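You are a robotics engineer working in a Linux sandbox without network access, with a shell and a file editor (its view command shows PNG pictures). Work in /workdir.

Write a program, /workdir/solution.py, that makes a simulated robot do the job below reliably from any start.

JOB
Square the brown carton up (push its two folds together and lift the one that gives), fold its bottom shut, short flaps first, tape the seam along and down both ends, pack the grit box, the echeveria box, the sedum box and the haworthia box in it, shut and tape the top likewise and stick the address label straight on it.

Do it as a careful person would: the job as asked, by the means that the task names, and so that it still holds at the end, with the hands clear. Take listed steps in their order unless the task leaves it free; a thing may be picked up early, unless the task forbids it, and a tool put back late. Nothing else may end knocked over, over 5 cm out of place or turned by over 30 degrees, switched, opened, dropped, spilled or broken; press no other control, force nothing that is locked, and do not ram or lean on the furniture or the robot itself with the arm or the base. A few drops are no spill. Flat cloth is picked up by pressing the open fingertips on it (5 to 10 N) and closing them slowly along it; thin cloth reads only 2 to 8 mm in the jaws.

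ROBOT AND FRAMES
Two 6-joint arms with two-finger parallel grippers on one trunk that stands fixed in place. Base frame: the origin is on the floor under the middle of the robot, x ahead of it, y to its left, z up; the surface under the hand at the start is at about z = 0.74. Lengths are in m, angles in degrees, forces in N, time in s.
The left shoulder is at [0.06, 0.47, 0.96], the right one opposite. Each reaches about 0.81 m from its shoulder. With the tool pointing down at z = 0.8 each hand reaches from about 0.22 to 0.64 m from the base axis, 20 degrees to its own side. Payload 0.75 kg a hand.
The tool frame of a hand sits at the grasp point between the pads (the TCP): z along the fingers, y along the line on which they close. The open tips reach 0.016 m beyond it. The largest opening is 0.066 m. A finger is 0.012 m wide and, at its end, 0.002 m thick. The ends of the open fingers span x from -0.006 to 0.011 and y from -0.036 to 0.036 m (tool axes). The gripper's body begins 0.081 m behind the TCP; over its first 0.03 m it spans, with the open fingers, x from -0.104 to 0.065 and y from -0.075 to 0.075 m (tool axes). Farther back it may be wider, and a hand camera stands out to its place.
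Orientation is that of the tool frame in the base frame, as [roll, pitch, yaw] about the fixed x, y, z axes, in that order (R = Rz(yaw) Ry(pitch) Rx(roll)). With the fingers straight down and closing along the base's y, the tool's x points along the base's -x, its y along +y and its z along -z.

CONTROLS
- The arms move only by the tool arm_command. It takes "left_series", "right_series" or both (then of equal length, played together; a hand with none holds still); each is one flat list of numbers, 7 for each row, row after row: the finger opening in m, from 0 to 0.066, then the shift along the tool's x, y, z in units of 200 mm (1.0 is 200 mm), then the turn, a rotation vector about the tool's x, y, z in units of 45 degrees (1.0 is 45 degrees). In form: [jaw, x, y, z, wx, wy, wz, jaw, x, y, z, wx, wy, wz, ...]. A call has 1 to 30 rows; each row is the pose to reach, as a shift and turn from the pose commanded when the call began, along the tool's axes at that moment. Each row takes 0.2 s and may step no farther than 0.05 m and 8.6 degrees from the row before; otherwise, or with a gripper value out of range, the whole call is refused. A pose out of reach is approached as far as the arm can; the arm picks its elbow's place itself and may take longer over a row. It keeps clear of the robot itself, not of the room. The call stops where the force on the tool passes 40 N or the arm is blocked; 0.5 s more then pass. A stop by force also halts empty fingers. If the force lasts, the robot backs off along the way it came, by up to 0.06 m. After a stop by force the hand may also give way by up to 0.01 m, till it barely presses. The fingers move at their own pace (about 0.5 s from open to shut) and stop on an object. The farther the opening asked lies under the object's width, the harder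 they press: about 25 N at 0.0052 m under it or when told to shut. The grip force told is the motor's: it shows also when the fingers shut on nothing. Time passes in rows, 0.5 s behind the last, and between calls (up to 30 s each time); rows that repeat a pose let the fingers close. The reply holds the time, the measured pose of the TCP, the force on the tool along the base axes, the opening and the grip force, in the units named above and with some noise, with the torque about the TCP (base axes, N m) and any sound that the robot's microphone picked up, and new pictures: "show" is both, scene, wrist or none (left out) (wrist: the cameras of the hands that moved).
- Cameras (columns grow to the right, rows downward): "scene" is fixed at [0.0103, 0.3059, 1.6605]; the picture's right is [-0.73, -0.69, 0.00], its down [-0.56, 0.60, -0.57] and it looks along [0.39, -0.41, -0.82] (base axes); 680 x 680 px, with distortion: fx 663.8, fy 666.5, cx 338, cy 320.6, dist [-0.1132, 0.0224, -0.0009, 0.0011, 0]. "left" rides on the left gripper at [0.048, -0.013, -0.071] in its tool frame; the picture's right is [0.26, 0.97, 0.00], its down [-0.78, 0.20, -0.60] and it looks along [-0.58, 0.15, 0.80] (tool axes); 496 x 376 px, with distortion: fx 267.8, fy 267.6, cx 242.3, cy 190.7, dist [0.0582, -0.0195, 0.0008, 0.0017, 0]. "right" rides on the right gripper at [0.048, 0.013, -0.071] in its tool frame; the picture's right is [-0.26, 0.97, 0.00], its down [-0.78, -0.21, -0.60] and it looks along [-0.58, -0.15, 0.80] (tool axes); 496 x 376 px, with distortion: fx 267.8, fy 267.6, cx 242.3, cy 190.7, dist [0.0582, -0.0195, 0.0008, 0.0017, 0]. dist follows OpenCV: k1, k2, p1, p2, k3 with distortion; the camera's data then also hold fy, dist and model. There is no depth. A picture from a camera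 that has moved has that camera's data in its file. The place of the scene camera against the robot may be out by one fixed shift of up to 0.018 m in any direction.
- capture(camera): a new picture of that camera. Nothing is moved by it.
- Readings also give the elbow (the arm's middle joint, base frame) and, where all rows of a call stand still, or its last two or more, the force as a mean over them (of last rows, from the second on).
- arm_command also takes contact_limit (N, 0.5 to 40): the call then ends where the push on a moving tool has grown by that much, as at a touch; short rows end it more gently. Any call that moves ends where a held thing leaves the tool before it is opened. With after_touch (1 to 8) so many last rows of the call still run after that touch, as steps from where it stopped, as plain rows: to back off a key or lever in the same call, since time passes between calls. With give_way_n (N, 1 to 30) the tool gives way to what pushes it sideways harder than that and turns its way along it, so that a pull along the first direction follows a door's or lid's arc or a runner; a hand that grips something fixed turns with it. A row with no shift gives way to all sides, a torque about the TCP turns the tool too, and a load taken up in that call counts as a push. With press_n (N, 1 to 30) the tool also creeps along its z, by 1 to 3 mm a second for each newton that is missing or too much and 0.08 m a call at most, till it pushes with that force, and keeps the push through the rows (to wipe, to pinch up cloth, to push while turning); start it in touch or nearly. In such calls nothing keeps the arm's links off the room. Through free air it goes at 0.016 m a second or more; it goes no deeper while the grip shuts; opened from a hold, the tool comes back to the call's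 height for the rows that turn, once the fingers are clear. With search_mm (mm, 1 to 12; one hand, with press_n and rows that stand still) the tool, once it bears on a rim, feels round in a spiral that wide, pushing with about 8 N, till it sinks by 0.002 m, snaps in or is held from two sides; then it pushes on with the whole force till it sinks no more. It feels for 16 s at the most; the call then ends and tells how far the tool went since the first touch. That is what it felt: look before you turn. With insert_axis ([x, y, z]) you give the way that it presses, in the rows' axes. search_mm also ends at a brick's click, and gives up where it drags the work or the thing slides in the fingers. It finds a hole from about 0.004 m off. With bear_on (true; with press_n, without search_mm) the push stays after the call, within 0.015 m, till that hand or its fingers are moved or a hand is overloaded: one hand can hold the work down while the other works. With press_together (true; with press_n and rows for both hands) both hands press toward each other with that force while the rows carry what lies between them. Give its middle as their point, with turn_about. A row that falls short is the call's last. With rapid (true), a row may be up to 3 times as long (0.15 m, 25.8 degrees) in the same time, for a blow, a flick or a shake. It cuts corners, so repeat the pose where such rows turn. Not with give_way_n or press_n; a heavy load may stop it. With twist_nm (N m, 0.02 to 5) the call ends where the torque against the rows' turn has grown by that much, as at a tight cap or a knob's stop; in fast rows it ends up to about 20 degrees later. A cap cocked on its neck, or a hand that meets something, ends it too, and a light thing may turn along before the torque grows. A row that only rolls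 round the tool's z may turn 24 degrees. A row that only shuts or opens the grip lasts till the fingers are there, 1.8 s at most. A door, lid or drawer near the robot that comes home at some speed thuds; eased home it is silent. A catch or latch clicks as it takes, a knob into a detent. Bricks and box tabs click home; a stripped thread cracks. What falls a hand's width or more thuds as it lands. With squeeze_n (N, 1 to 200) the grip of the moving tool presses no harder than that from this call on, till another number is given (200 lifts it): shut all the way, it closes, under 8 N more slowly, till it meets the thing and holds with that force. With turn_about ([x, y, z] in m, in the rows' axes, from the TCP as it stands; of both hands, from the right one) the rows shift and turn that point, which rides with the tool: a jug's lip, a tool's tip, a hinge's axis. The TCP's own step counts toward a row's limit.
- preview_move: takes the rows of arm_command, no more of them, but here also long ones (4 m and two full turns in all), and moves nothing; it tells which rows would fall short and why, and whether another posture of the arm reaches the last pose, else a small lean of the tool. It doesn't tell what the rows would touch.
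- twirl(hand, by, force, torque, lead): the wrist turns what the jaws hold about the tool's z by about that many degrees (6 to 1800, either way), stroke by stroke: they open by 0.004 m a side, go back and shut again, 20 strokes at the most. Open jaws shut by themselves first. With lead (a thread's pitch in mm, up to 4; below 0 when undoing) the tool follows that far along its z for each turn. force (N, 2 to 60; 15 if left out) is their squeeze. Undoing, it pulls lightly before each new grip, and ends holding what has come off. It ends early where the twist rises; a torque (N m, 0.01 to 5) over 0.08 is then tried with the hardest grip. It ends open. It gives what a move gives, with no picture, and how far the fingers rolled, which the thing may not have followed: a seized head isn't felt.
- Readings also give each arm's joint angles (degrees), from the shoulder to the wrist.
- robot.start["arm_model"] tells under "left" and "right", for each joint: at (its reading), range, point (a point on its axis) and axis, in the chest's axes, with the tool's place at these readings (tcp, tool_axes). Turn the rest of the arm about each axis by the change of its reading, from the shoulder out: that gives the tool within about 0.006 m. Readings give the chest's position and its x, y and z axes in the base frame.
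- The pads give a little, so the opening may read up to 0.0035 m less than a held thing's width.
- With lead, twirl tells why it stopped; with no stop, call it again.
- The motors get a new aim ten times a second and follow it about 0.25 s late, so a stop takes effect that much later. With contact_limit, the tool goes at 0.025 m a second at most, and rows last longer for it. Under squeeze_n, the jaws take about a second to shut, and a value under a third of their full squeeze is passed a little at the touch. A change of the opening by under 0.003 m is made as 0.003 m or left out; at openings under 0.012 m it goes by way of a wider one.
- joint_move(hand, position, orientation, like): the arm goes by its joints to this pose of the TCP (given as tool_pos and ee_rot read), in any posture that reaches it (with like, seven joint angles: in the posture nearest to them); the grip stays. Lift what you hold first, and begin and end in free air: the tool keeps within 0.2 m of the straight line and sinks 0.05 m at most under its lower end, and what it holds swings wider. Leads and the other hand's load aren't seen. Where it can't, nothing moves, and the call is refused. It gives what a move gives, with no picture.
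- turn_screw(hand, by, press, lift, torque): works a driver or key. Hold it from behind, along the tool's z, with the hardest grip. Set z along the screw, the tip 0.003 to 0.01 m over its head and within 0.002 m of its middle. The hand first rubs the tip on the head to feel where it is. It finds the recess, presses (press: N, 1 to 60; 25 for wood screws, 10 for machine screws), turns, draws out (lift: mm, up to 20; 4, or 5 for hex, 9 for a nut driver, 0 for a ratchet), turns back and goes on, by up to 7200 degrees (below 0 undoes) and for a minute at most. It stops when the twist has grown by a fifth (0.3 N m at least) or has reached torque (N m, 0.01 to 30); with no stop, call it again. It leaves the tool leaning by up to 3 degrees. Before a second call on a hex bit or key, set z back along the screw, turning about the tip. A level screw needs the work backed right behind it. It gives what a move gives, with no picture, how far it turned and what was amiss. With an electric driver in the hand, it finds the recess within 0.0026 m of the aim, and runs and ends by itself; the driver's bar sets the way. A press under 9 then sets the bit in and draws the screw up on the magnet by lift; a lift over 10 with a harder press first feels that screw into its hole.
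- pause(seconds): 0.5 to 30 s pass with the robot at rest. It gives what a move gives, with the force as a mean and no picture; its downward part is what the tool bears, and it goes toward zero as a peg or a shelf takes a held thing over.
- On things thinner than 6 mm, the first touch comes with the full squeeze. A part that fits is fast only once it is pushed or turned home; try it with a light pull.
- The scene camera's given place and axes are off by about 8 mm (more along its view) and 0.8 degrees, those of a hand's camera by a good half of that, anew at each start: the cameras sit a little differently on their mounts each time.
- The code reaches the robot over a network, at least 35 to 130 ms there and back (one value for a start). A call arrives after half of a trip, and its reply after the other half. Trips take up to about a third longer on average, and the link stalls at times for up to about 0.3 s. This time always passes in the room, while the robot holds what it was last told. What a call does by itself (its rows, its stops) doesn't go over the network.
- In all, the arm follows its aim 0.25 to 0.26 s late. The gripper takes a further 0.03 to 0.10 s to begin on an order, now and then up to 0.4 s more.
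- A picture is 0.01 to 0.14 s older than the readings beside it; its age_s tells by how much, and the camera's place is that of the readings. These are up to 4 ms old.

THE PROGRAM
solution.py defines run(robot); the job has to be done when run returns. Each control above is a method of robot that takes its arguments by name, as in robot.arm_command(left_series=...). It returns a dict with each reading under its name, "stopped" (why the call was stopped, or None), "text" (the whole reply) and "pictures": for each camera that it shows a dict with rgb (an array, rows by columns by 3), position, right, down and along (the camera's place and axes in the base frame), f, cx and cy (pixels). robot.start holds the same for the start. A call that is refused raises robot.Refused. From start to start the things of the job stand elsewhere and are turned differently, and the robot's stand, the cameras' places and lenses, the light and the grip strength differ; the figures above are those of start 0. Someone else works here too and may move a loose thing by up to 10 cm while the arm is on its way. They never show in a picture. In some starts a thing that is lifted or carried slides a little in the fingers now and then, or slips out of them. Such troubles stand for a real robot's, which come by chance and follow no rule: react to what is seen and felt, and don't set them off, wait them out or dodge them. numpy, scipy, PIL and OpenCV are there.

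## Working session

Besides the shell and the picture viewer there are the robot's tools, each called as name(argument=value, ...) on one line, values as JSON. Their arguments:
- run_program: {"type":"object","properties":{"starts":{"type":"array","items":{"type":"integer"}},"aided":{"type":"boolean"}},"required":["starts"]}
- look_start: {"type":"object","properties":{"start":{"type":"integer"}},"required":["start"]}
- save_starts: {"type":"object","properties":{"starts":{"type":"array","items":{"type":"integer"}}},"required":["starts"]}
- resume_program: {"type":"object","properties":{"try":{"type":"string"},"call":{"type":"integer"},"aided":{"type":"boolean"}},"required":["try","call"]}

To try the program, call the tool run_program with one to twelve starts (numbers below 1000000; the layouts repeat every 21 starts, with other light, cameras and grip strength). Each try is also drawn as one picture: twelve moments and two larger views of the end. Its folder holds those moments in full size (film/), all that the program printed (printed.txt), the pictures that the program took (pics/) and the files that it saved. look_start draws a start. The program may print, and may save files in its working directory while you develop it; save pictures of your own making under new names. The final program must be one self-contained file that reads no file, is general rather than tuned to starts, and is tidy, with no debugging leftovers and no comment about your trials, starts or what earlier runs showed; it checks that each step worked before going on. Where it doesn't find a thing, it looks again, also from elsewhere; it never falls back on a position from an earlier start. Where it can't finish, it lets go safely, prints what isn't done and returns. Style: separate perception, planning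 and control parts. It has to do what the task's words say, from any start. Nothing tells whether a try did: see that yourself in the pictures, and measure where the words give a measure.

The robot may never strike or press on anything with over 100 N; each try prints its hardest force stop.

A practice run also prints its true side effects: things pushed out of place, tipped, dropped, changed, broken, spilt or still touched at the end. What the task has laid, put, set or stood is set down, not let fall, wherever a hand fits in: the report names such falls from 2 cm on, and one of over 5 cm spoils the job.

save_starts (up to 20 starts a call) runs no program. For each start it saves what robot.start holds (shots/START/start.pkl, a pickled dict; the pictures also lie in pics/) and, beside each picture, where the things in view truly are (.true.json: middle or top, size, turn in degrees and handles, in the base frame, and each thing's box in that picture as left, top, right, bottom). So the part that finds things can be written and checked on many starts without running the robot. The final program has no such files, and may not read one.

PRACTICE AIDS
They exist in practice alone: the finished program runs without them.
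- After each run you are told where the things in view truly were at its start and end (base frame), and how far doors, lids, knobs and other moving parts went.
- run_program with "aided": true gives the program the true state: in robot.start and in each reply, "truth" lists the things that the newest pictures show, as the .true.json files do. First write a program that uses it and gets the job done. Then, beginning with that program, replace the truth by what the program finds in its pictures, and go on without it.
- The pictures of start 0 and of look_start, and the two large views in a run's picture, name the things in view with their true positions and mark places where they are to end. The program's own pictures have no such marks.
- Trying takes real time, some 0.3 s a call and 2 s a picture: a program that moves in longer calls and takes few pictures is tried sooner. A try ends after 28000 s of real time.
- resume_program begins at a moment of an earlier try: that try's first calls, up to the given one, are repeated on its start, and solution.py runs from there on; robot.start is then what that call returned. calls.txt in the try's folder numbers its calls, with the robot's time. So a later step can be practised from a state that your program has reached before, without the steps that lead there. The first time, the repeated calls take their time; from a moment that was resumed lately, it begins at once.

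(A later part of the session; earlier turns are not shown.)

View /workdir/tmp/m.png

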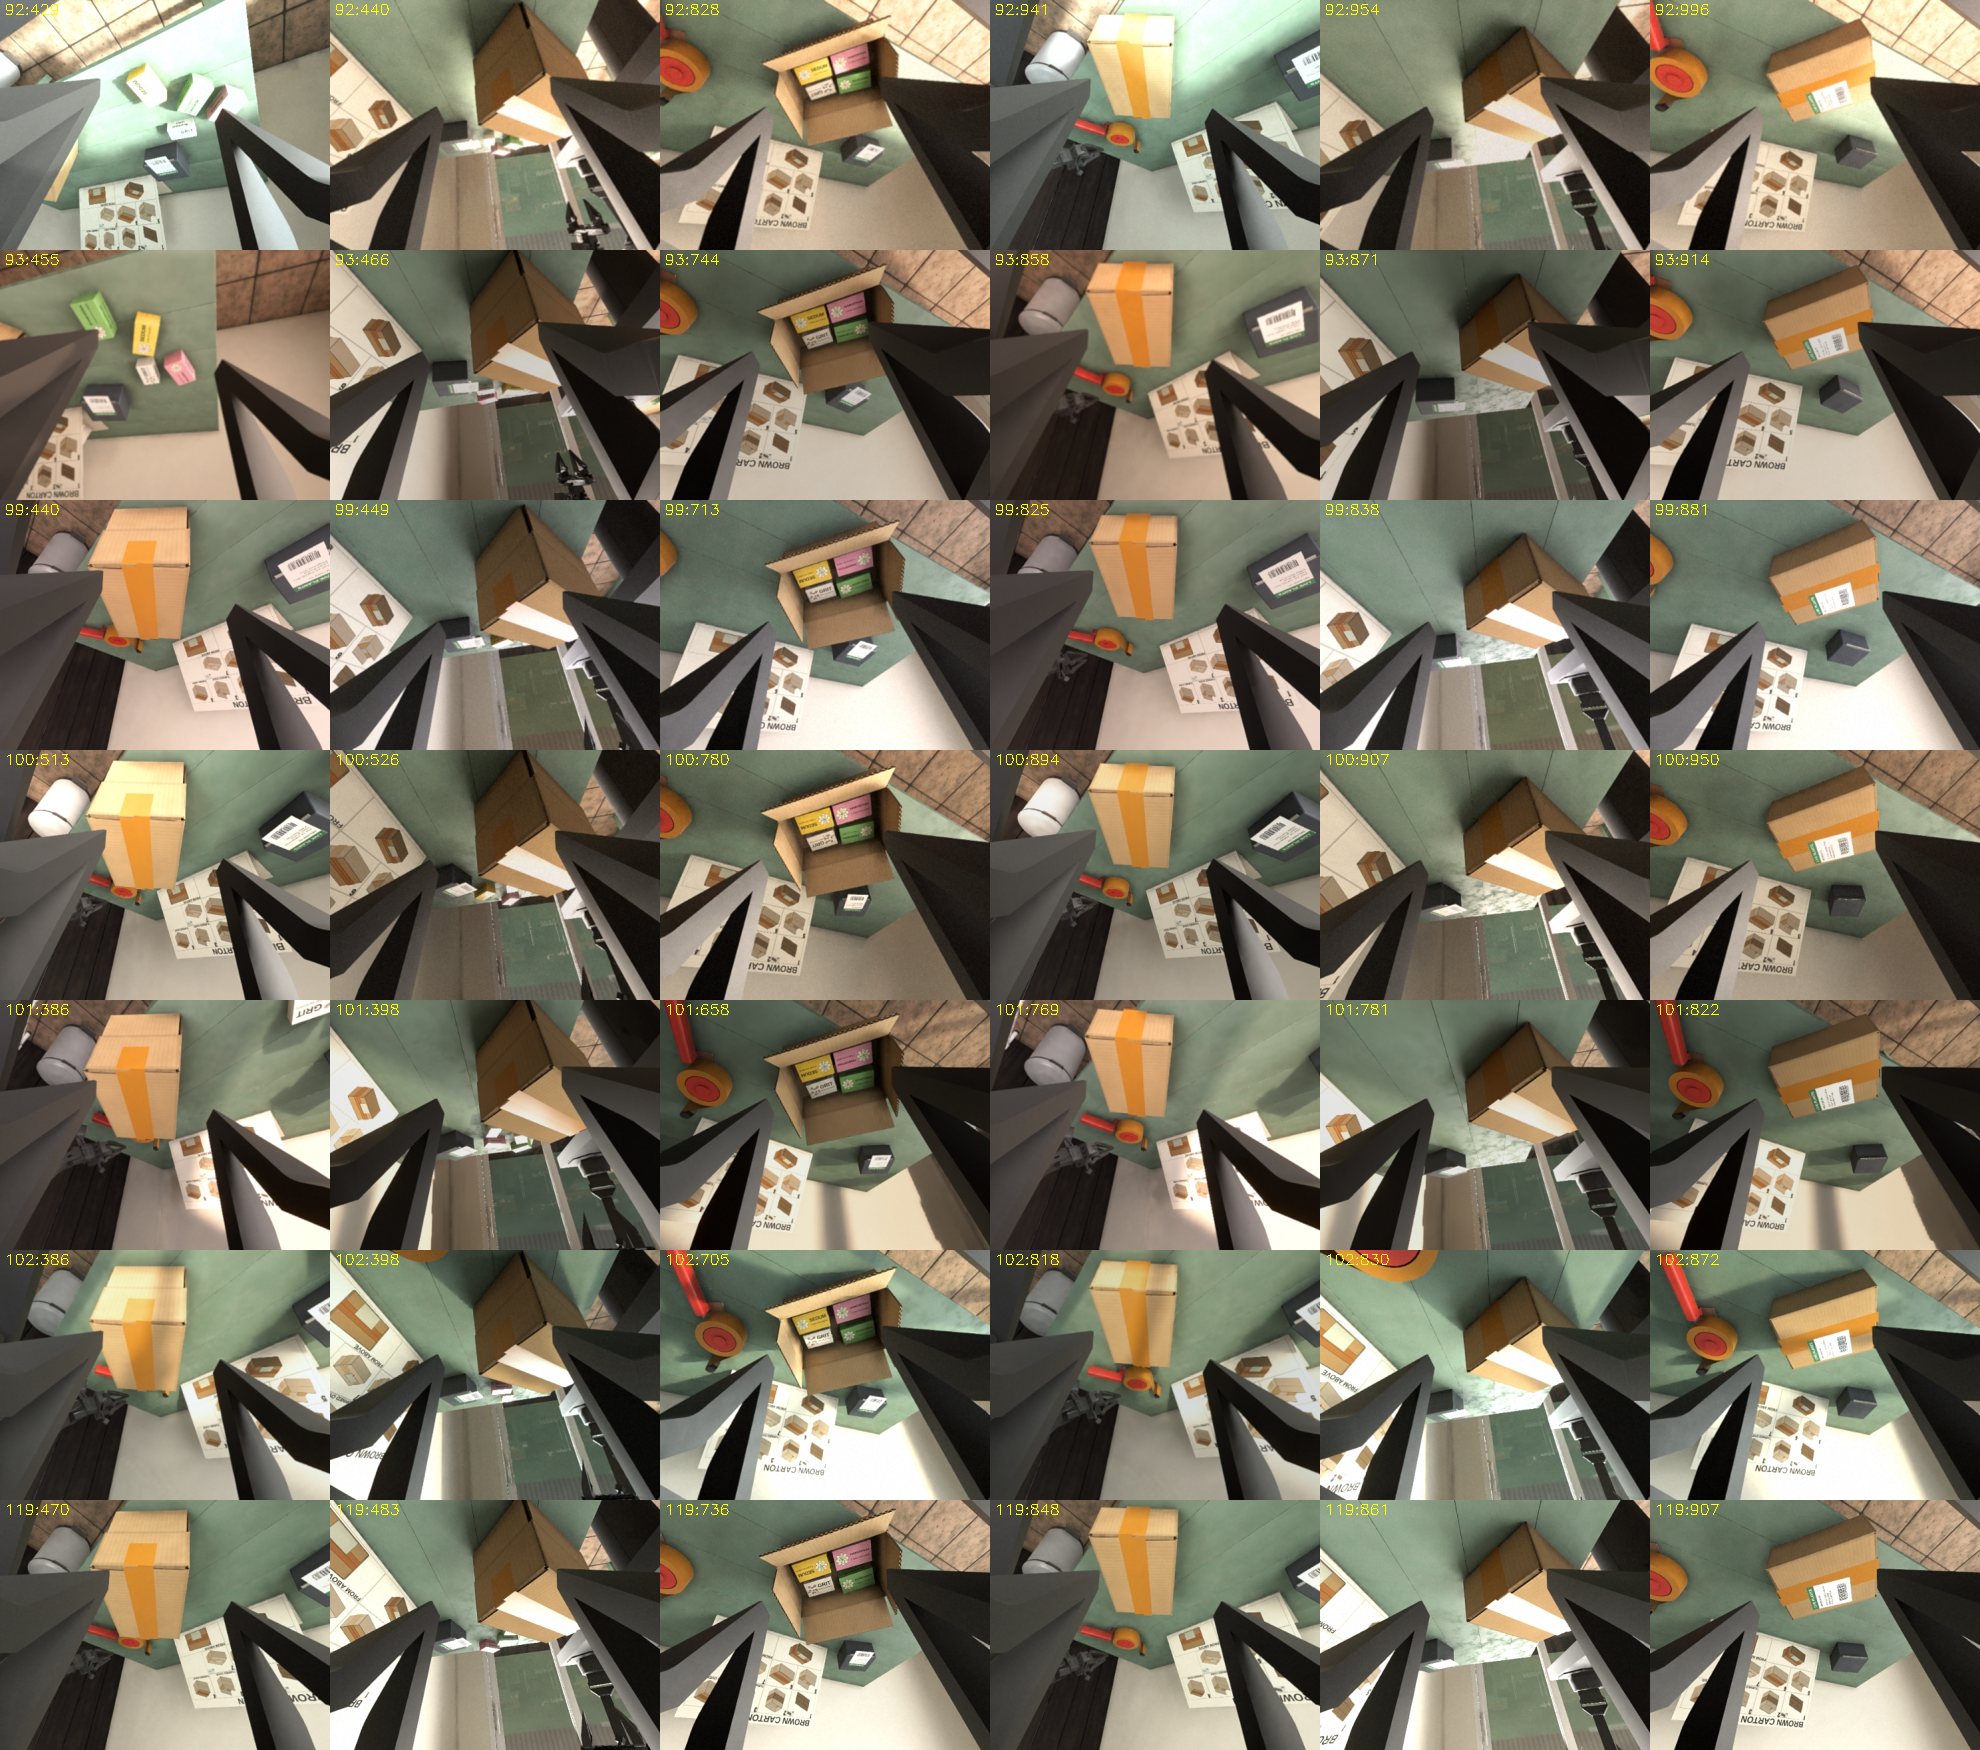

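View /workdir/runs/099_start94/film.png

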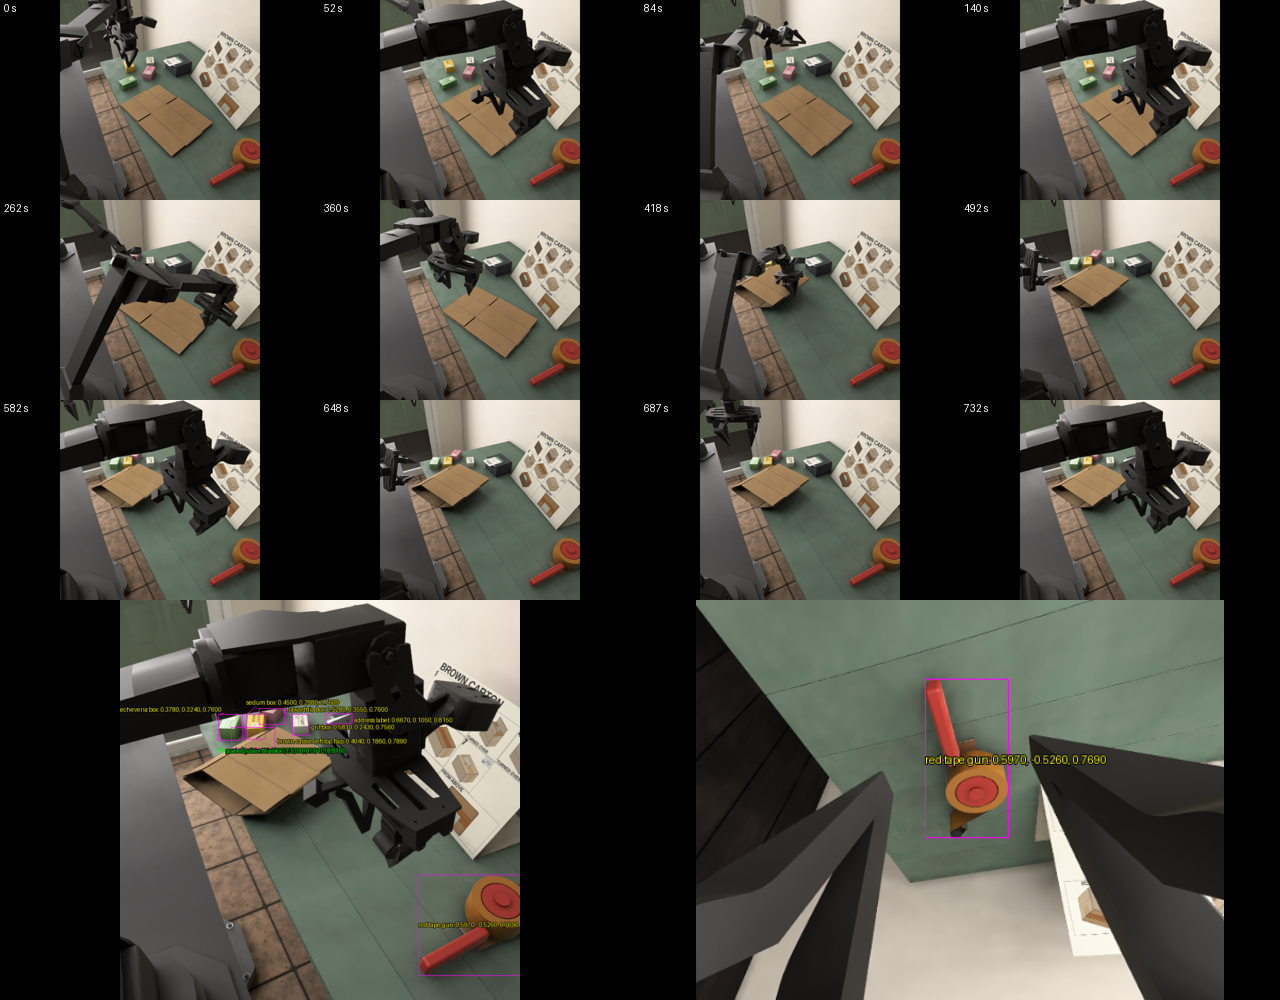

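```bash
cd /workdir && sed -n 330,440p src/5_job.py; awk '$2>335 && $2<470' runs/099_start94/calls.txt | cut -c1-110
```

```text
class CartonSteps(BoxSteps):
    """Squaring, folding and turning the carton."""
    base = None             # where its lower wall lay when it opened

    def begin(self, **ways):
        """Bring the hands to the starts of their ways, and see that the carton has stayed."""
        self.arrive(ways)
        planned = self.carton.pose
        cover = self.scene.cover([self.arms.view(name) for name in (*ways, "scene")])
        seen, sureness = find_carton(cover, self.carton, rigid=True)
        if sureness < 1 or not is_near(seen.pose, planned, 0.012, 5):
            self.see_carton()
            check(is_near(self.carton.pose, planned, 0.008, 4), "the carton has moved")
            self.arrive(ways)

    def place_flat(self):
        """Clear the table's middle and draw the flat carton there."""
        effort = 0.02
        for k in range(16):
            flat = self.things["flat"]
            place = squaring_place(flat, gun_blocks(self.things["gun"]) + [feeder_of(self.things["label"])],
                                   [self.things[name] for name in self.boxes()], effort)
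            if place is None:
                break
            area = squaring_lane(lower_wall(place)) + slide_track(flat, place) + WORK_AREA
            if self.put_one_aside(area, fussy=place is flat and k < 12):
                continue
            if place is flat:
                return
            ways = sliding_ways(flat, place, Room(self.blocks("flat")))
            if self.approach("flat", **ways):
                for part, speed in ((slice(2), 0.1), (slice(2, 6), 0.03), (slice(6, 7), 0.1)):
                    self.arms.move(**{hand: way[part] for hand, way in ways.items()}, speed=speed, spin=12)
                self.things["flat"], effort = place, 2 * effort
                self.search("flat")
        raise Failure("there is no room to square the carton")

    def open_flat(self, jaw, force):
        """Push the folds together and lift the right one, if it gives."""
        arms = self.arms
        self.place_flat()
        base = lower_wall(self.things["flat"])
        legs = pushing_legs(base, jaw)
        whole = legs + [lifting_leg(base, jaw, (20, 55, 90)), dict(right=overbending_ways(base)[0])]
        if not self.approach("flat", **{hand: goals_of(whole, hand) for hand in HANDS}):
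            return
        arms.perform(legs)
        tips = [(arms.pose(hand).tip - base.centre) @ base.R for hand in HANDS]
        base = self.base = replace(base, centre=base.at((tips[0][0] + tips[1][0] - WIDTH) / 2, 0, 0))
        span = norm(tips[1] - tips[0])
        if span > FLAT[0] - 0.008:
            arms.move(**lifting_leg(base, jaw, (5, 6, 6.5, 7, 12, 20, 28), force))
        if 0.006 < span - norm(arms.pose("right").tip - arms.pose("left").tip) < 0.035:
            del self.things["flat"]
            self.raise_fold(base, 34)
        else:
            arms.move(left=fold_stop(base, 0, jaw), right=fold_pusher(base, 0.27, 0.012, 0), speed=0.03)
            arms.move(right=[fold_pusher(base, 0.285, z, 0) for z in (0.012, 0.09)], speed=0.06)
            arms.move(left=leaving_stop(arms.goal("left"), base), speed=0.08)
            self.search("flat")

    def raise_fold(self, base, start):
        """Begins with the hands at the folds and the carton open to the angle `start`."""
        arms, (bend, off) = self.arms, overbending_ways(base)
        self.scene.carton = Carton("lying", pose_of(base))
        angles = [start] + [angle for angle in (40, 48, 55, 60, 70, 78, 84, 90, 93) if angle > start]
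        arms.move(**lifting_leg(base, arms.goal("left").jaw, angles))
        arms.move(left=leaving_stop(arms.goal("left"), base), speed=0.05)
        self.park("left")
        arms.move(right=bend, speed=0.03)
        arms.pause(12)
        arms.move(right=off, speed=0.04)
        arms.end_trail("right")
        self.see_carton()

    def reopen(self):
        """Raise the fold of a carton that has sagged back."""
        seen = standing_at(self.carton.pose, np.zeros(3))
        seen = replace(seen, centre=seen.at(WIDTH / 2 * sin(self.carton.skew), 0, 0))
        back = np.clip((self.base.centre - seen.centre) @ seen.R[:, 0], 0, 0.12)
        base, start = replace(seen, centre=seen.at(back, 0, 0)), min(84 + self.carton.skew, 75)
        self.clear(squaring_lane(seen))
        legs = catching_legs(seen, base, start)
        whole = legs + [lifting_leg(base, 0.0037, (start, 90)), dict(right=overbending_ways(base)[0])]
        self.begin(**{hand: goals_of(whole, hand) for hand in HANDS})
        self.arms.perform(legs)
        self.raise_fold(base, start)

    def square(self):
        for jaw, force in ((0.0037, 15), (0.003, 20), (0.0045, 20), (0.0037, 22)):
            if self.carton is None:
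                self.open_flat(jaw, force)
        check(self.carton, "the flat carton does not open")
        if self.carton.skew < -7:
            self.reopen()
        check(abs(self.carton.skew) < 10, "the carton is not square")

    def stand(self):
        if self.carton.stance != "lying":
            return
        self.clear(WORK_AREA)
        arms, lying = self.arms, self.carton
        enter, carry, leave = standing_ways(self.rim, WORK_PLACE)
        self.begin(right=enter + carry + leave)
        arms.move(right=enter[1:], speed=0.08)
        check(arms.grip("right", 0.0) > 0.001, "the fingers have missed the carton's wall")
        arms.move(right=carry[:-1], speed=0.08, spin=25)
        arms.move(right=carry[-1], speed=0.03)
        self.scene.carton = Carton("bottom up", pose_of(WORK_PLACE), lying.skew)
        self.let_go("right", *leave, jaw=0.03)
265 336.1 s arm_command
266 341.4 s arm_command
267 342.2 s joint_move
268 343.1 s joint_move
269 344.4 s joint_move
270 345.6 s joint_move
271 346.9 s joint_move
272 348.2 s joint_move
273 349.6 s joint_move
274 351.1 s arm_command
275 352.3 s joint_move
276 353.6 s joint_move
277 354.8 s joint_move
278 355.9 s pause
279 356.1 s capture
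280 357.5 s arm_command
281 359.2 s joint_move
282 360.3 s pause
283 360.4 s capture
284 360.6 s capture
285 364.5 s arm_command
286 366.1 s joint_move
287 367.6 s arm_command
288 368.9 s joint_move
289 370.3 s joint_move
290 371.4 s pause
291 371.5 s capture
292 371.6 s capture
293 371.8 s capture
294 374.1 s arm_command
295 375.6 s arm_command
296 378.4 s arm_command
297 382.9 s arm_command
298 387.6 s arm_command
299 392.0 s arm_command
300 396.5 s arm_command
301 397.9 s joint_move
302 399.2 s joint_move
303 400.6 s joint_move
304 405.6 s arm_command
305 418.2 s pause
306 422.3 s arm_command
307 426.1 s arm_command
308 427.6 s arm_command
309 429.0 s joint_move
310 430.5 s joint_move
311 431.6 s pause
312 431.7 s capture
313 433.2 s arm_command
314 434.4 s joint_move
315 435.6 s joint_move
316 436.7 s pause
317 436.8 s capture
318 437.0 s capture
319 439.4 s joint_move
320 440.9 s joint_move
321 442.1 s arm_command
322 443.5 s joint_move
323 444.9 s joint_move
324 446.2 s joint_move
325 447.4 s pause
326 447.5 s capture
327 447.6 s capture
328 449.5 s joint_move
329 450.9 s joint_move
330 452.1 s pause
331 452.2 s capture
332 453.4 s arm_command
333 455.1 s joint_move
334 456.7 s joint_move
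335 457.8 s pause
336 457.9 s capture
337 458.1 s capture
338 460.8 s joint_move
339 461.9 s joint_move
340 463.1 s pause
341 463.2 s capture
342 464.4 s joint_move
343 465.6 s joint_move
344 466.7 s pause
345 466.8 s capture
346 467.0 s capture
347 469.0 s joint_move
```

```bash
cd /workdir && sed -n 1,215p src/3b_plans.py
```

```text
# ----------------------------------------------------------------------------
# Planning: the hands' ways through each step
# ----------------------------------------------------------------------------

SURVEY = {
    "left": [(50, 40, 60, -20, 110, 45), (50, 35, 65, -25, 45, 90), (50, 30, 85, -75, 25, 30),
             (70, -5, 115, -55, 65, -45), (75, 25, 95, -70, 90, -115), (35, 25, 65, -15, 95, -95),
             (-15, -20, 150, -110, -70, -155), (50, -15, 140, 0, 20, 90),
             (55, 35, 70, 140, -45, 95)],
    "right": [(65, 35, 55, -10, 90, 0), (60, 45, 55, -60, 85, 30), (35, 45, 65, 70, 60, 50),
              (60, 40, 55, 120, -75, 50), (25, -10, 145, 145, 20, -20), (-20, 15, 95, 75, 75, 0),
              (20, 5, 105, -15, 25, 5), (65, 0, 125, -125, 20, -70), (40, 40, 55, -145, -55, 140)]}
OVERVIEWS = [("right", 0.46, -0.22, 20, 60, 0.38), ("right", 0.5, -0.48, 45, 55, 0.36),
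             ("right", 0.46, -0.55, -10, 65, 0.35), ("left", 0.46, -0.1, -45, 50, 0.42),
             ("left", 0.5, 0.14, -25, 65, 0.36), ("left", 0.38, 0.28, -15, 70, 0.36)]
PARKED = {"left": vec(-5, -20, 105, 0, 85, -5), "right": vec(-5, -20, 105, 0, 85, -5)}
WORK_PLACE = Block(vec(0.405, -0.155, TABLE), rz(-48), np.zeros(3))
WORK_AREA = [Block(WORK_PLACE.centre, WORK_PLACE.R, vec(0.25, 0.22, 0.2)),
             Block(vec(0.29, -0.01, TABLE), np.eye(3), vec(0.12, 0.12, 0.2))]
GUN_CENTRE, GUN_WEIGHT, GUN_GIVE = vec(0.03, 0, 0), 3.8, 6.3
SPREAD_FLAPS = (0, -25, 0, -40)
END = {"left": -1, "right": 1}


def viewpoint(target, azimuth, dip, distance, off=46):
    """A pose that shows the target to the hand's camera, `off` the line of the fingers."""
    R = aim(azimuth, 90 - off - dip)
    return Goal(target - distance * aim(azimuth, 90 - dip)[:, 2] - R @ vec(0.048, 0, -0.071),
                R, OPEN)


def best_viewpoint(hand, target, aside, room):
    """A pose from which the hand sees the target against the table; None if there is none."""
    toward = heading(target - SHOULDER[hand])
    goals = (viewpoint(target, toward + SIDE[hand] * (aside + turn), dip, distance, 24)
             for turn in (0, 20, -25) for dip in (55, 45, 65, 35) for distance in (0.42, 0.35))
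    return next((goal for goal in goals if merit(hand, [goal], room) >= 1), None)


def easiest(hand, ways):
    return max(ways, key=lambda way: best_posture(hand, [drawn_in(hand, goal) for goal in way])[1])


def goals_of(legs, hand):
    """A motion is a list of legs; each holds a speed and the goals of the hands that move."""
    return [goal for leg in legs for goal in leg.get(hand, [])]


def lower_wall(flat):
    """The middle of the long wall that the flat carton lies on."""
    return Block(flat.at(-WIDTH / 2, 0, -FLAT[2] / 2), flat.R, np.zeros(3))


def squaring_lane(base):
    """The room that the carton and the left hand take up while it is squared."""
    return [Block(base.at(0.04, 0, 0), base.R, vec(0.44, 0.26, 0.2)),
            Block(base.at(-0.215, 0, 0), base.R, vec(0.1, 0.12, 0.2))]


def slide_track(flat, place):
    return [standing_at(pose, FLAT) for pose in np.linspace(pose_of(flat), pose_of(place), 4)[1:]]


def clash(blocks, others, margin):
    return any(block.distance(other.lattice(0.02)).min() < margin
               for block in blocks for other in others)


def squaring_place(flat, fixtures, boxes, effort):
    """The flat carton's best place for squaring: in both hands' reach, clear of the fixtures,
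    near to where it lies, and with few boxes to be put aside. None if there is none.
    Any shift at all has to be worth the `effort`, a length."""
    def cost(place):
        x, y, yaw = pose_of(lower_wall(place))
        shift = norm(place.centre - flat.centre) + abs(place.yaw - flat.yaw) / 700
        awkward = max(0, abs(x - 0.425) - 0.02) + max(0, abs(y + 0.15) - 0.04)
        awkward += max(0, abs(yaw + 80) - 12) / 500
        return (shift + effort * (shift > 0) + 5 * awkward
                + 0.05 * sum(clash(squaring_lane(lower_wall(place)), [box], 0) for box in boxes))

    def is_clear(place):
        base, room = lower_wall(place), Room(fixtures)
        leaning = Carton("lying", pose_of(base) - 0.075 * base.R[:, 0], 45).plates()
        return (not clash(slide_track(flat, place), fixtures, 0.004 * (place is not flat))
                and not clash(leaning + [standing_at(pose_of(base), vec(0.27, FLAT[1], 0.15))],
                              fixtures, 0.004)
                and all(merit(hand, [goal.shifted(0.016 * UP) for goal in way], room, True) > 0.5
                        for hand, way in (("left", [fold_stop(base, angle=angle) for angle in (0, 90)]),
                                          ("right", [fold_pusher(base, 0.278, 0, 0)]))))

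    def is_roomy(place):
        """Whether it will do even if the slide falls a finger's width short."""
        back = pose_of(flat) - pose_of(place)
        back *= 0.014 / max(0.014, norm(back[:2]) + abs(back[2]) / 400)
        return is_clear(place) and (place is flat or is_clear(standing_at(pose_of(place) + back, FLAT)))

    places = [standing_at((*(vec(x, y, 0) + rz(yaw)[:, 0] * WIDTH / 2)[:2], yaw), FLAT)
              for x, y, yaw in grid_points(np.arange(0.405, 0.47, 0.015),
                                           np.arange(-0.2, -0.07, 0.015), range(-98, -59, 6))]
    places = sorted([flat] + places, key=cost)
    return next(itertools.chain(filter(is_roomy, places), filter(is_clear, places)), None)


def sliding_ways(flat, place, room):
    """The open fingertips pressing on the flat carton and drawing it to its place.
    It takes both hands to turn it; the right one alone does where the left one has no room."""
    def way(along, across, turn, lean):
        def on(block, force, rise=0.0):
            return touch_goal(block.at(along, across, 0.002 + rise), UP, aim(block.yaw + turn, lean),
                              force, OPEN)

        return [on(flat, 0, 0.08), on(flat, 0, 0.015), on(flat, 0), on(flat, 8),
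                on(place, 8), on(place, 0), on(place, 0, 0.08)]

    def best(hand, *choices):
        return max(((merit(hand, [goal.shifted(0.01 * UP) for goal in goals], room), goals)
                    for goals in itertools.starmap(way, itertools.product(*choices))),
                   key=lambda rated: rated[0])

    fit, left = best("left", (-0.12, -0.15), (0, -0.07), (20, 0, 45), (40, 25))
    right = best("right", (0.06, 0.03) if fit > 0 else (0.012,), (0, -0.035), (90,), (0, 10, 20))[1]
    return {"left": left, "right": right} if fit > 0 else {"right": right}


def fold_stop(base, force=0.0, jaw=0.0037, angle=0):
    """The left fingers on the table as a stop for the left fold. They stand so far apart
    that the upper one meets the fold between its two layers, where a push opens it best.
    As the end walls rise to the angle, the hand leans back out of their way."""
    return tip_goal(base.at(-0.114, 0, 0.002), aim(base.yaw, np.interp(angle, (45, 78), (35, 44)), -90),
                    jaw, 0.8 * force * base.R[:, 0] - 8 * UP)


def fold_pusher(base, x, z, force, lean=8, down=0):
    return tip_goal(base.at(x, 0, z), aim(base.yaw + 180, lean, 90), 0.0,
                    -force * base.R[:, 0] - down * UP)


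def fold_lifter(base, angle, most=15):
    """The right fingers leading the right fold round its arc. From near square on
    they bear down on it, so that the table's friction can take over from the left stop."""
    force = np.interp(angle, (12, 28, 40, 55), (most, 10, 5, 3))
    down = np.interp(angle, (78, 90, 110, 130), (0, 8, 8, 2))
    lean = np.interp(angle, (78, 90), (8, -24))
    low = np.interp(angle, (6, 60, 78), (0.003, 0.004, 0.022))
    overhang = 21 - lean
    return fold_pusher(base, 0.114 + 0.147 * cos(angle) + low * sin(overhang),
                       0.002 + 0.147 * sin(angle) - low * cos(overhang), force, lean, down)


def pushing_legs(base, jaw):
    """Both hands coming down beside the flat carton and pushing its folds together."""
    left = replace(base, centre=base.at(-0.007, 0, 0))
    stop, beside = fold_stop(left, 0, jaw), fold_pusher(base, 0.278, 0.001, 0, down=4)
    return [dict(speed=0.08, left=[stop.shifted(rise * UP) for rise in (0.08, 0.012)],
                 right=[beside.shifted(rise * UP) for rise in (0.08, 0.012)]),
            dict(speed=0.02, left=[stop], right=[beside]),
            dict(speed=0.015, left=[fold_stop(left, force, jaw) for force in (0, 6, 11)],
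                 right=[fold_pusher(left, 0.266, 0.001, 0, down=2),
                        fold_pusher(left, 0.262, 0.002, 6), fold_pusher(left, 0.261, 0.004, 11)])]


def catching_legs(seen, base, angle):
    """Both hands coming down beside a carton that is open to the angle, and sliding it to its base."""
    stop, beside = fold_stop(seen).shifted(seen.way(-0.015, 0, 0)), fold_lifter(base, angle)
    return [dict(speed=0.08, left=[stop.shifted(rise * UP) for rise in (0.16, 0.012)],
                 right=[beside.shifted(base.way(0.035, 0, rise)) for rise in (0.08, 0)]),
            dict(speed=0.03, left=[stop, fold_stop(base, 3)])]


def lifting_leg(base, jaw, angles, most=15):
    lift = [fold_lifter(base, angle, most) for angle in angles]
    return dict(speed=0.025, right=lift, left=[fold_stop(base, norm(goal.push[:2]), jaw, angle)
                                               for goal, angle in zip(lift, angles)])


def leaving_stop(stop, base):
    return [stop.shifted(base.way(-back, 0, rise))
            for back, rise in ((0.012, 0.002), (0.02, 0.015), (0.1, 0.12))]


def overbending_ways(base):
    """The right fingers leaning the carton far past square, since its creases spring back,
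    and their way off it."""
    bend = [fold_lifter(base, angle) for angle in np.linspace(100, 140, 7)]
    off = fold_lifter(base, 85).shifted(0.01 * UP)
    return bend, [goal.shifted(0) for goal in bend[-2::-1]] + [off, off.shifted(base.way(0.04, 0, 0.05))]


def standing_ways(rim, place):
    """The ways into the lying carton's near mouth, and on to stand it with that mouth up."""
    tube = Block(rim.at(0, 0, -HEIGHT / 2), rim.R, vec(LENGTH + 0.005, WIDTH + 0.006, FLAT[1]))
    turn = wrap(place.yaw - tube.yaw)

    def pinch(tube, roll, jaw, back=0.0, tilt=0):
        return tip_goal(tube.at(0, WIDTH / 2, HEIGHT / 2 - 0.017 + back),
                        tube.R @ rx(-tilt) @ aim(0, 0, roll), jaw)

    def on_the_way(t, lift):
        moved = Block(tube.centre + (place.centre - tube.centre) * t,
                      rz(turn * t) @ tube.R @ rx(-90 * t), tube.size)
        moved.centre[2] += TABLE + lift - moved.corners()[:, 2].min()
        return moved

    def ways(roll):
        return ([pinch(tube, roll, 0.05, 0.105, 25).shifted(0.08 * UP),
                 pinch(tube, roll, 0.05, 0.105, 25), pinch(tube, roll, 0.05, 0.05, 15),
                 pinch(tube, roll, 0.03, 0.02), pinch(tube, roll, 0.03)],
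                [pinch(on_the_way(t, 0.015), roll, 0.0) for t in np.linspace(0, 1, 13)]
                + [pinch(on_the_way(1, 0), roll, 0.0)])

    enter, carry = max(map(ways, (0, 180)), key=lambda w: best_posture("right", w[0] + w[1])[1])
    down = carry[-1]
    leave = [Goal(down.p + UP * rise, turned(place.R[:, 1] * lean) @ down.R, 0.03)
             for rise, lean in ((0.02, 0), (0.105, 15))]
    return enter, carry, leave
```

```bash
cd /workdir && ls runs/099_start94/pics | grep png | sort -n | awk -F_ '$1>285 && $1<400' | tr '\n' ' '; sed -n 296,312p runs/099_start94/calls.txt; grep -n "^def find_carton" -B2 -A48 src/2d_finding.py; grep -n "^class Carton" -A48 src/2b_things.py; grep -n "^class Cover" -A62 src/2c_matching.py
```

```text
304_left.png 309_right.png 310_scene.png 317_left.png 318_right.png 319_scene.png 340_left.png 345_right.png 346_scene.png 354_right.png 355_scene.png 359_left.png 364_right.png 365_scene.png 369_left.png 373_right.png 374_scene.png 382_left.png 386_right.png 387_scene.png 394_right.png 395_scene.png 399_left.png 296 378.4 s arm_command
297 382.9 s arm_command
298 387.6 s arm_command
299 392.0 s arm_command
300 396.5 s arm_command
301 397.9 s joint_move
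302 399.2 s joint_move
303 400.6 s joint_move
304 405.6 s arm_command
305 418.2 s pause
306 422.3 s arm_command
307 426.1 s arm_command
308 427.6 s arm_command
309 429.0 s joint_move
310 430.5 s joint_move
311 431.6 s pause
312 431.7 s capture
102-
103-
104:def find_carton(cover, carton, rigid=False):
105-    """The opened carton, within a hand's width of where it is thought to be.
106-    Its flaps are taken to stand as they are thought to, unless the views speak against it."""
107-    def shaped(values):
108-        return replace(carton, pose=values[:3], skew=values[3],
109-                       flaps=tuple(np.clip(values[4:], carton.least, 90)))
110-
111-    def score(values):
112-        return cover.score(shaped(values).plates()) - 6 * np.abs(values[4:] - carton.flaps).sum()
113-
114-    views, shape = cover.views, np.r_[carton.skew, carton.flaps]
115-    centred = replace(carton, pose=np.zeros(3)).plates()
116-    inside = np.vstack([plate.lattice(0.12) for plate in centred]) * vec(0.9, 0.9, 1) - TABLE * UP
117-    poses = poses_round(carton.pose, 0.12, 0.015, carton.pose[2] + np.arange(-30, 31, 10))
118-    poses = [carton.pose, *leading(poses, colour_share(views, "card", poses, inside), 20)[0]]
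119-    values = np.r_[best_of(lambda pose: score(np.r_[pose, shape]), poses, (0.006, 0.006, 3)), shape]
120-    if not rigid:
121-        for k in range(4, 8):
122-            values = max((np.r_[values[:k], angle, values[k + 1:]]
123-                          for angle in (values[k], *range(-60, 91, 15))), key=score)
124-        values = climb(score, values, (0.006, 0.006, 3, 4, 8, 8, 8, 8))
125-    return shaped(values), cover.sureness(shaped(values).plates())
126-
127-
128-def tape_share(views, rim, end=0, depths=(0.024, 0.032, 0.04, 0.046)):
129-    """The share of the seam, or of these depths on an end wall, where some view shows
130-    both edges of the tape. None if too little of it shows, or it is too bright to tell."""
131-    across = np.linspace(-0.04, 0.04, 21)
132-    spots = (grid_points([end * (LENGTH + CARD) / 2], across, -vec(*depths)) if end else
133-             grid_points(np.linspace(-0.095, 0.095, 12), across, [CARD]))
134-    spots = rim.centre + spots[np.argsort(spots[:, 1], kind="stable")].reshape(21, -1, 3) @ rim.R.T
135-    edges, plain = np.full(spots.shape[1], math.nan), 0.075
136-    for view in views:
137-        if unit(view.p - spots[10, 0]) @ rim.way(end, 0, not end) > 0.2:
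138-            colours = view.sample(view.colours, spots)
139-            steps = np.sqrt((colours[2:] - colours[:-2]) ** 2 @ vec(1, 1, 0.6))
140-            edge = np.fmin(steps[:7].max(0), steps[-7:].max(0))
141-            burnt = view.sample(np.float32(view.rgb[..., 1]), spots[[0, -1]]).max(0) > 245
142-            edges = np.fmax(edges, np.where(burnt & (edge < plain), math.nan, edge))
143-    shown = edges[np.isfinite(edges)]
144-    return float(np.mean(shown >= plain)) if 2 * len(shown) >= len(edges) else None
145-
146-
147-def box_share(view, name, rim):
148-    """How much of a box's top shows in its colour inside the carton, whose card warms the light."""
149-    top = grid_points(np.linspace(-0.03, 0.03, 7), np.linspace(-0.016, 0.016, 5),
150-                      [CARD + BOX_SIZES[name][2]])
151-    poses = [(*rim.at(x, y, 0)[:2], rim.yaw + turn) for x, y, turn
152-             in grid_points(np.linspace(-0.06, 0.06, 9), np.linspace(-0.045, 0.045, 7), (0, 90))]
69:class Carton:
70-    """The opened carton: "lying" with a mouth toward the robot, "bottom up" or "upright"."""
71-    stance: str
72-    pose: np.ndarray                    # x, y and yaw of its middle
73-    skew: float = 0.0                   # how far its end walls are from square
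74-    flaps: tuple = (0, 0, 0, 0)         # how far each flap round the mouth leans in
75-    least: tuple = (-3, -60, -3, -60)   # how little it can, as it is creased
76-    taped: int = 0                      # how often the gun has been run over these flaps
77-
78-    @property
79-    def depth(self):
80-        return HEIGHT + (0.001 if self.stance == "upright" else FLAP)
81-
82-    @cached_property
83-    def rim(self):
84-        """The middle of the mouth, with x along the long walls and z out of the mouth."""
85-        x, y, yaw = self.pose
86-        if self.stance != "lying":
87-            return Block(vec(x, y, TABLE + self.depth), rz(yaw), np.zeros(3))
88-        R = rz(yaw) @ rx(90)
89-        middle = vec(x, y, TABLE + 0.003 + WIDTH / 2 * cos(self.skew))
90-        return Block(middle + R[:, 2] * HEIGHT / 2, R, np.zeros(3))
91-
92-    def with_flaps(self, angles):
93-        return replace(self, flaps=tuple(angles.get(side, self.flaps[side]) for side in range(4)))
94-
95-    def plates(self):
96-        """The walls, the flaps round the mouth, and the floor if there is one."""
97-        walls, flaps = [], []
98-        if self.stance == "upright":
99-            walls.append(standing_at(self.pose, vec(LENGTH, WIDTH, 2 * CARD)))
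100-        for side, lean in enumerate(self.flaps):
101-            short = side in (RIGHT, LEFT)
102-            axes = self.rim.R @ rz(90 * side + self.skew * short)
103-            out = self.rim.R @ rz(90 * side + self.skew * (not short))[:, 0]
104-            hinge = self.rim.centre + out * (LENGTH if short else WIDTH) / 2
105-            span = WIDTH if short else LENGTH
106-            walls.append(Block(hinge - axes[:, 2] * self.depth / 2, axes,
107-                               vec(CARD, span + CARD, self.depth)))
108-            axes = axes @ ry(-lean)
109-            flaps.append(Block(hinge + axes[:, 2] * FLAP / 2, axes, vec(CARD, span - CARD, FLAP)))
110-        return walls + flaps
```

View /workdir/runs/099_start94/film/06_418s.png

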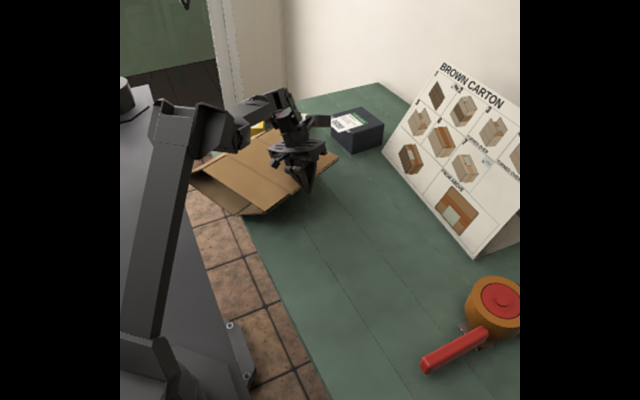

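```bash
cd /workdir && cat dev/harness.py; echo ------; cat tmp/e_flow.py; echo ------; cat go
```

```text
import pickle as _pk, types as _ty, time as _time, sys as _sys, traceback as _tb
np.set_printoptions(precision=4, suppress=True, linewidth=170)
_G = globals()
class _P(_pk.Pickler):
    def persistent_id(s, o):
        if o is DEV.robot: return 'robot'
        if isinstance(o, type) and _G.get(o.__name__) is o and o.__module__ == Goal.__module__: return 'cls:' + o.__name__
class _U(_pk.Unpickler):
    def persistent_load(s, k): return DEV.robot if k == 'robot' else _G[k[4:]]
DEV = _ty.SimpleNamespace(robot=None, n=0, truth={}, root=None, mem={}, views=[], stage='', dry=False, watch=True, depth=0, file=None)
def log(*a):
    if DEV.dry: return
    if DEV.file is None: DEV.file = open('log.txt', 'w', buffering=1)
    DEV.file.write(' '.join(map(str, (DEV.n,) + a)) + '\n')
def dev_save():
    if DEV.dry: return
    with open('st.pkl', 'ab') as f:
        import io; b = io.BytesIO(); _P(b).dump((DEV.root, DEV.truth, DEV.mem)); _pk.dump((DEV.n, b.getvalue()), f)
def dev_load(robot, run, n):
    import glob, io
    DEV.robot = robot; DEV.n = n
    with open('/workdir/runs/%sst.pkl' % run if run.endswith('/') else glob.glob('/workdir/runs/%s*/st.pkl' % run)[0], 'rb') as f:
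        while True:
            k, b = _pk.load(f)
            if k == n: break
    DEV.root, DEV.truth, DEV.mem = _U(io.BytesIO(b)).load()
    c = DEV.root.arms.calibration
    if not hasattr(c, 'casts'): c.casts = dict(left=vec(-0.1, 0.12), right=vec(0, 0.05), scene=vec(-0.02, 0.08))
    a = DEV.root.arms
    if not hasattr(a, 'trail'): a.trail, a.heard = [], ''; DEV.root.__class__ = Job
    return DEV.root
def dev_new(robot):
    DEV.robot = robot; dev_note(robot.start); j = DEV.root = JOB(robot)
    for k in ('pictures', 'truth'): j.arms.reading.pop(k, None)
    return j
def dev_note(r):
    for t in r.get('truth') or []:
        k = t['name'].replace('brown carton ', ''); old = DEV.truth.get(k)
        if old and 'centre' in t and 'now' not in t and 'centre' in old and norm(vec(*t['centre']) - old['centre']) > 0.012 and DEV.root is not None:
            d = min(norm(DEV.root.arms.pose(h).p - old['centre']) for h in HANDS)
            if k != 'red tape gun' or 'gun' in DEV.root.things: log('   MOVED', k, old['centre'], old.get('yaw'), '->', t['centre'], t.get('yaw'), 'tilt', t.get('tilt'), 'since', old['n'], 'hand %.2f' % d)
        DEV.truth[k] = dict(t, n=DEV.n)
_call, _view, _move, _lead = Arms.call, Arms.view, Arms.move, Arms.lead
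def _dev_call(self, name, **kw):
    if DEV.root is not None: dev_save()
    try: r = _call(self, name, **kw)
    except Exception as e: log('   REFUSED', name, str(e)[:200]); raise
    DEV.n += 1; dev_note(r); self.reading.pop('pictures', None); self.reading.pop('truth', None); DEV.last = r
    odd = {k: x for k, x in r.items() if k not in ('text', 'truth', 'pictures', 'time', 'taken') and x is not None and not k.startswith(('left_', 'right_', 'chest', 'left joints', 'right joints', 'stops so', 'stopped in'))}
    if odd: log('   ODD', name, str(odd)[:200])
    return r
def _dev_view(self, name, tag='', quick=False):
    settled = self.settled
    if quick: self.settled = True
    v = _view(self, name); picture = DEV.last['pictures'][name]
    if quick: self.settled = settled
    DEV.views.append(dict(n=DEV.n, stage=DEV.stage, tag=tag or _sys._getframe(1).f_code.co_name.replace('view_from', _sys._getframe(2).f_code.co_name), quick=quick, name=name, told=v.told, K=v.K, dist=picture['dist'], read={h: self.read_joints(h) for h in HANDS}, jaw={h: self.opening(h) for h in HANDS}, truth=dict(DEV.truth), sum=int(np.asarray(picture['rgb']).astype(np.int64).sum())))
    return v
def tube():
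    t = DEV.truth; L, R_ = vec(*t['left wall']['centre']), vec(*t['right wall']['centre'])
    X = unit(R_ - L); Z = -vec(*t['left wall']['axis']); Z = unit(Z - X * (Z @ X))
    return (L + R_) / 2, np.column_stack([X, np.cross(Z, X), Z])
def flaps(which=''):
    return ' '.join('%s=%d%s' % (''.join(w[0] for w in k.split()), round(t['now']), '' if DEV.n - t.get('n', 0) < 4 else '?') for k, t in sorted(DEV.truth.items()) if 'now' in t and (which in k or k == 'left wall'))
def mm(v): return '[%s]' % ' '.join('%d' % round(1000 * x) for x in v)
def true_text():
    try: c, K = tube()
    except KeyError: return ''
    j = DEV.root; top = j.carton is not None and j.carton.stance == 'upright'
    return '| %s %.0f Z%s %s' % (mm(c), heading(K[:, 0]), '[%.1f %.1f %.1f]' % tuple(K[:, 2]), flaps('top' if top else 'bottom'))
def true_gun(a):
    g = DEV.truth['red tape gun']; P = a.pose('right'); c, h = ((vec(*x) - P.p) @ P.R for x in (g['centre'], g['handles'][0]))
    u = unit(c - h); z = unit(np.cross(u, vec(0, -1, 0))); T = np.column_stack([u, np.cross(z, u), z]) @ rz(-10.3)
    return Block(c, T, GUN), DEV.n - g['n'] < 2
def tell(a, tag, hands):
    if DEV.dry: return
    if DEV.watch: a.view('scene', tag, True)
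    log(tag, *['%s e%s F%s w%.0f' % (h[0].upper(), mm(a.pose(h).p - a.goal(h).p), mm(a.force(h) / 1000), 1000 * a.opening(h)) for h in hands], true_roller(a) if tag.startswith('roll') else true_text())
def _wrap(f):
    def g(self, *a, **k):
        fr = _sys._getframe(1); small = fr.f_code.co_name == 'grip' and fr.f_back.f_code.co_name == 'reach'
        while fr.f_code.co_name in ('grip', 'shift', 'perform'): fr = fr.f_back
        DEV.depth += 1
        try: return f(self, *a, **k)
        finally:
            DEV.depth -= 1
            if not DEV.depth and not small: tell(self, fr.f_code.co_name, [h for h in HANDS if h in k])
    return g
Arms.call, Arms.view, Arms.move, Arms.lead = _dev_call, _dev_view, _wrap(_move), _wrap(_lead)
def _spy(name, text):
    f = _G[name]
    def g(*a, **k):
        t = _time.time(); r = f(*a, **k)
        if not DEV.dry: log('  ', name, text(r, *a), '%.1fs' % (_time.time() - t))
        return r
    _G[name] = g
def _pose(p): return '%s %.1f' % (mm(p[:2]), p[2])
_spy('find_carton', lambda r, *a: '%s skew %.0f flaps %s sure %.2f %s' % (_pose(r[0].pose), r[0].skew, np.round(r[0].flaps), r[1], true_text()))
def _gun_text(r, *a):
    s = 'roller %s was %s sure %.2f' % (mm(r[0].at(*ROLLER)), mm(a[2].at(*ROLLER)), r[1])
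    if 'red tape gun' in DEV.truth: b, fresh = true_gun(DEV.root.arms); s += ' true %s %s' % (mm(b.at(*ROLLER)), fresh)
    return s
_spy('find_held_gun', _gun_text)
_spy('best_transfer', lambda r, *a: r and '%s %s to %s' % (r[0], r[1], _pose(pose_of(r[2]))))
_spy('best_drawing', lambda r, *a: r and '%s %s -> %s tool %s' % (r[0], _pose(pose_of(a[0])), _pose(pose_of(r[2])), np.round(r[1][0].R[:, 2], 2)))
_spy('find_gun', lambda r, *a: '%s up %.2f %.2f sure %.2f true %s' % (_pose(pose_of(r[0])), r[0].R[2, 2], r[0].R[2, 1], r[1], [DEV.truth.get('red tape gun', {}).get(k) for k in ('centre', 'yaw', 'tilt')]))
_spy('squaring_place', lambda r, *a: r and '%s -> %s' % (_pose(pose_of(lower_wall(a[0]))), _pose(pose_of(lower_wall(r)))))
TRUE = dict({k: k + ' box' for k in BOX_SIZES}, gun='red tape gun', label='address label')
_search = Scene.search
def _dev_search(self, name, views, poses):
    b, s = _search(self, name, views, poses); t = DEV.truth.get(TRUE.get(name))
    e = 'err %s %.0f' % (mm(b.centre[:2] - t['centre'][:2]), wrap(b.yaw - t['yaw'], 180)) if t else ''
    log('   see', name, _sys._getframe(1).f_code.co_name, _sys._getframe(2).f_code.co_name, len(views), _pose(pose_of(b)), 'sure %.2f' % s, e)
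    return b, s
Scene.search = _dev_search
def stage(j, name, *args):
    DEV.stage = name; log('==', name, 't=%.0f' % j.arms.reading['time']); return getattr(j, name)(*args)
def run(robot):
    t = _time.time()
    try: trial(robot)
    except Exception as e:
        if DEV.dry: raise
        log(_tb.format_exc()); print('FAILED in', DEV.stage, repr(e)[:150])
    finally:
        if DEV.root is not None:
            dev_save(); print('end at call', DEV.n, 'real %.0f s' % (_time.time() - t))
            if not DEV.dry: _pk.dump((DEV.root.arms.calibration.x, DEV.views), open('views.pkl', 'wb'))
JOB = Job
_spy('tape_share', lambda r, *a: '%s end %s views %d' % (r, a[2:3], len(a[0])))
_spy('box_share', lambda r, *a: '%s %.2f' % (a[1], r))
_spy('find_label', lambda r, *a: '%s sure %.2f true %s' % (_pose(pose_of(r[0])), r[1], [DEV.truth.get('address label', {}).get(k) for k in ('centre', 'yaw')]))
def print(*a):
    import builtins
    if _sys.exc_info()[0] not in (None, Failure):
        if DEV.dry: raise
        log(_tb.format_exc())
    log('!!', *a); builtins.print(DEV.n, *a)
def flow(j, first=0, last=99):
    for k, (what, step) in list(enumerate(j.steps()))[first:last]:
        DEV.stage = what; DEV.mem['step'] = k; log('==', k, what, 't=%.0f' % j.arms.reading['time'])
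        if not j.attempt(what, step, getattr(DEV, 'tries', 4)): print('GAVE UP at step', k); return
    print('ALL DONE')
def dev_resume(robot, *runs):
    """find the saved state that matches robot.start among these runs (prefixes)"""
    import glob, io
    DEV.robot = robot
    if DEV.dry: return dev_load(robot, *DRY)
    best = None
    for f in [f for r in runs for f in glob.glob('/workdir/runs/%s*/calls.txt' % r)]:
        for line in open(f):
            w = line.split()
            if len(w) > 2 and w[0].isdigit() and abs(float(w[1]) - robot.start['time']) < 2.5:
                try: j = dev_load(robot, f.split('/')[-2] + '/', int(w[0]))
                except (EOFError, IndexError): continue
                d = sum(np.abs(np.array(j.arms.reading[h + '_joint angles']) - robot.start[h + '_joint angles']).max() for h in HANDS) + abs(j.arms.reading['time'] - robot.start['time'])
                if best is None or d <= best[0]: best = d, f.split('/')[-2] + '/', int(w[0])
    j = dev_load(robot, *best[1:]); log('resumed', best); return j
def true_roller(a):
    b, fresh = true_gun(a); P = a.pose('right'); c, K = tube(); rim = DEV.root.rim
    X = K[:, 0] * np.sign(K[:, 0] @ rim.R[:, 0]); R = rz(heading(X)); top = vec(c[0], c[1], rim.centre[2])
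    return 'roller true %s%s est %s tool %s' % (mm((P.p + P.R @ b.at(*ROLLER) - top) @ R), '' if fresh else '?', mm((P.p + P.R @ DEV.root.held_gun.at(*ROLLER) - rim.centre) @ rim.R), mm(b.at(*ROLLER)))
------
def trial(robot):
    DEV.tries = 4
    flow(dev_new(robot))
------
#!/bin/sh
cd /workdir && python3 dev/build.py dev/harness.py tmp/e.py && python3 dev/dry.py $1 2>&1 | tail -${2:-8}
```

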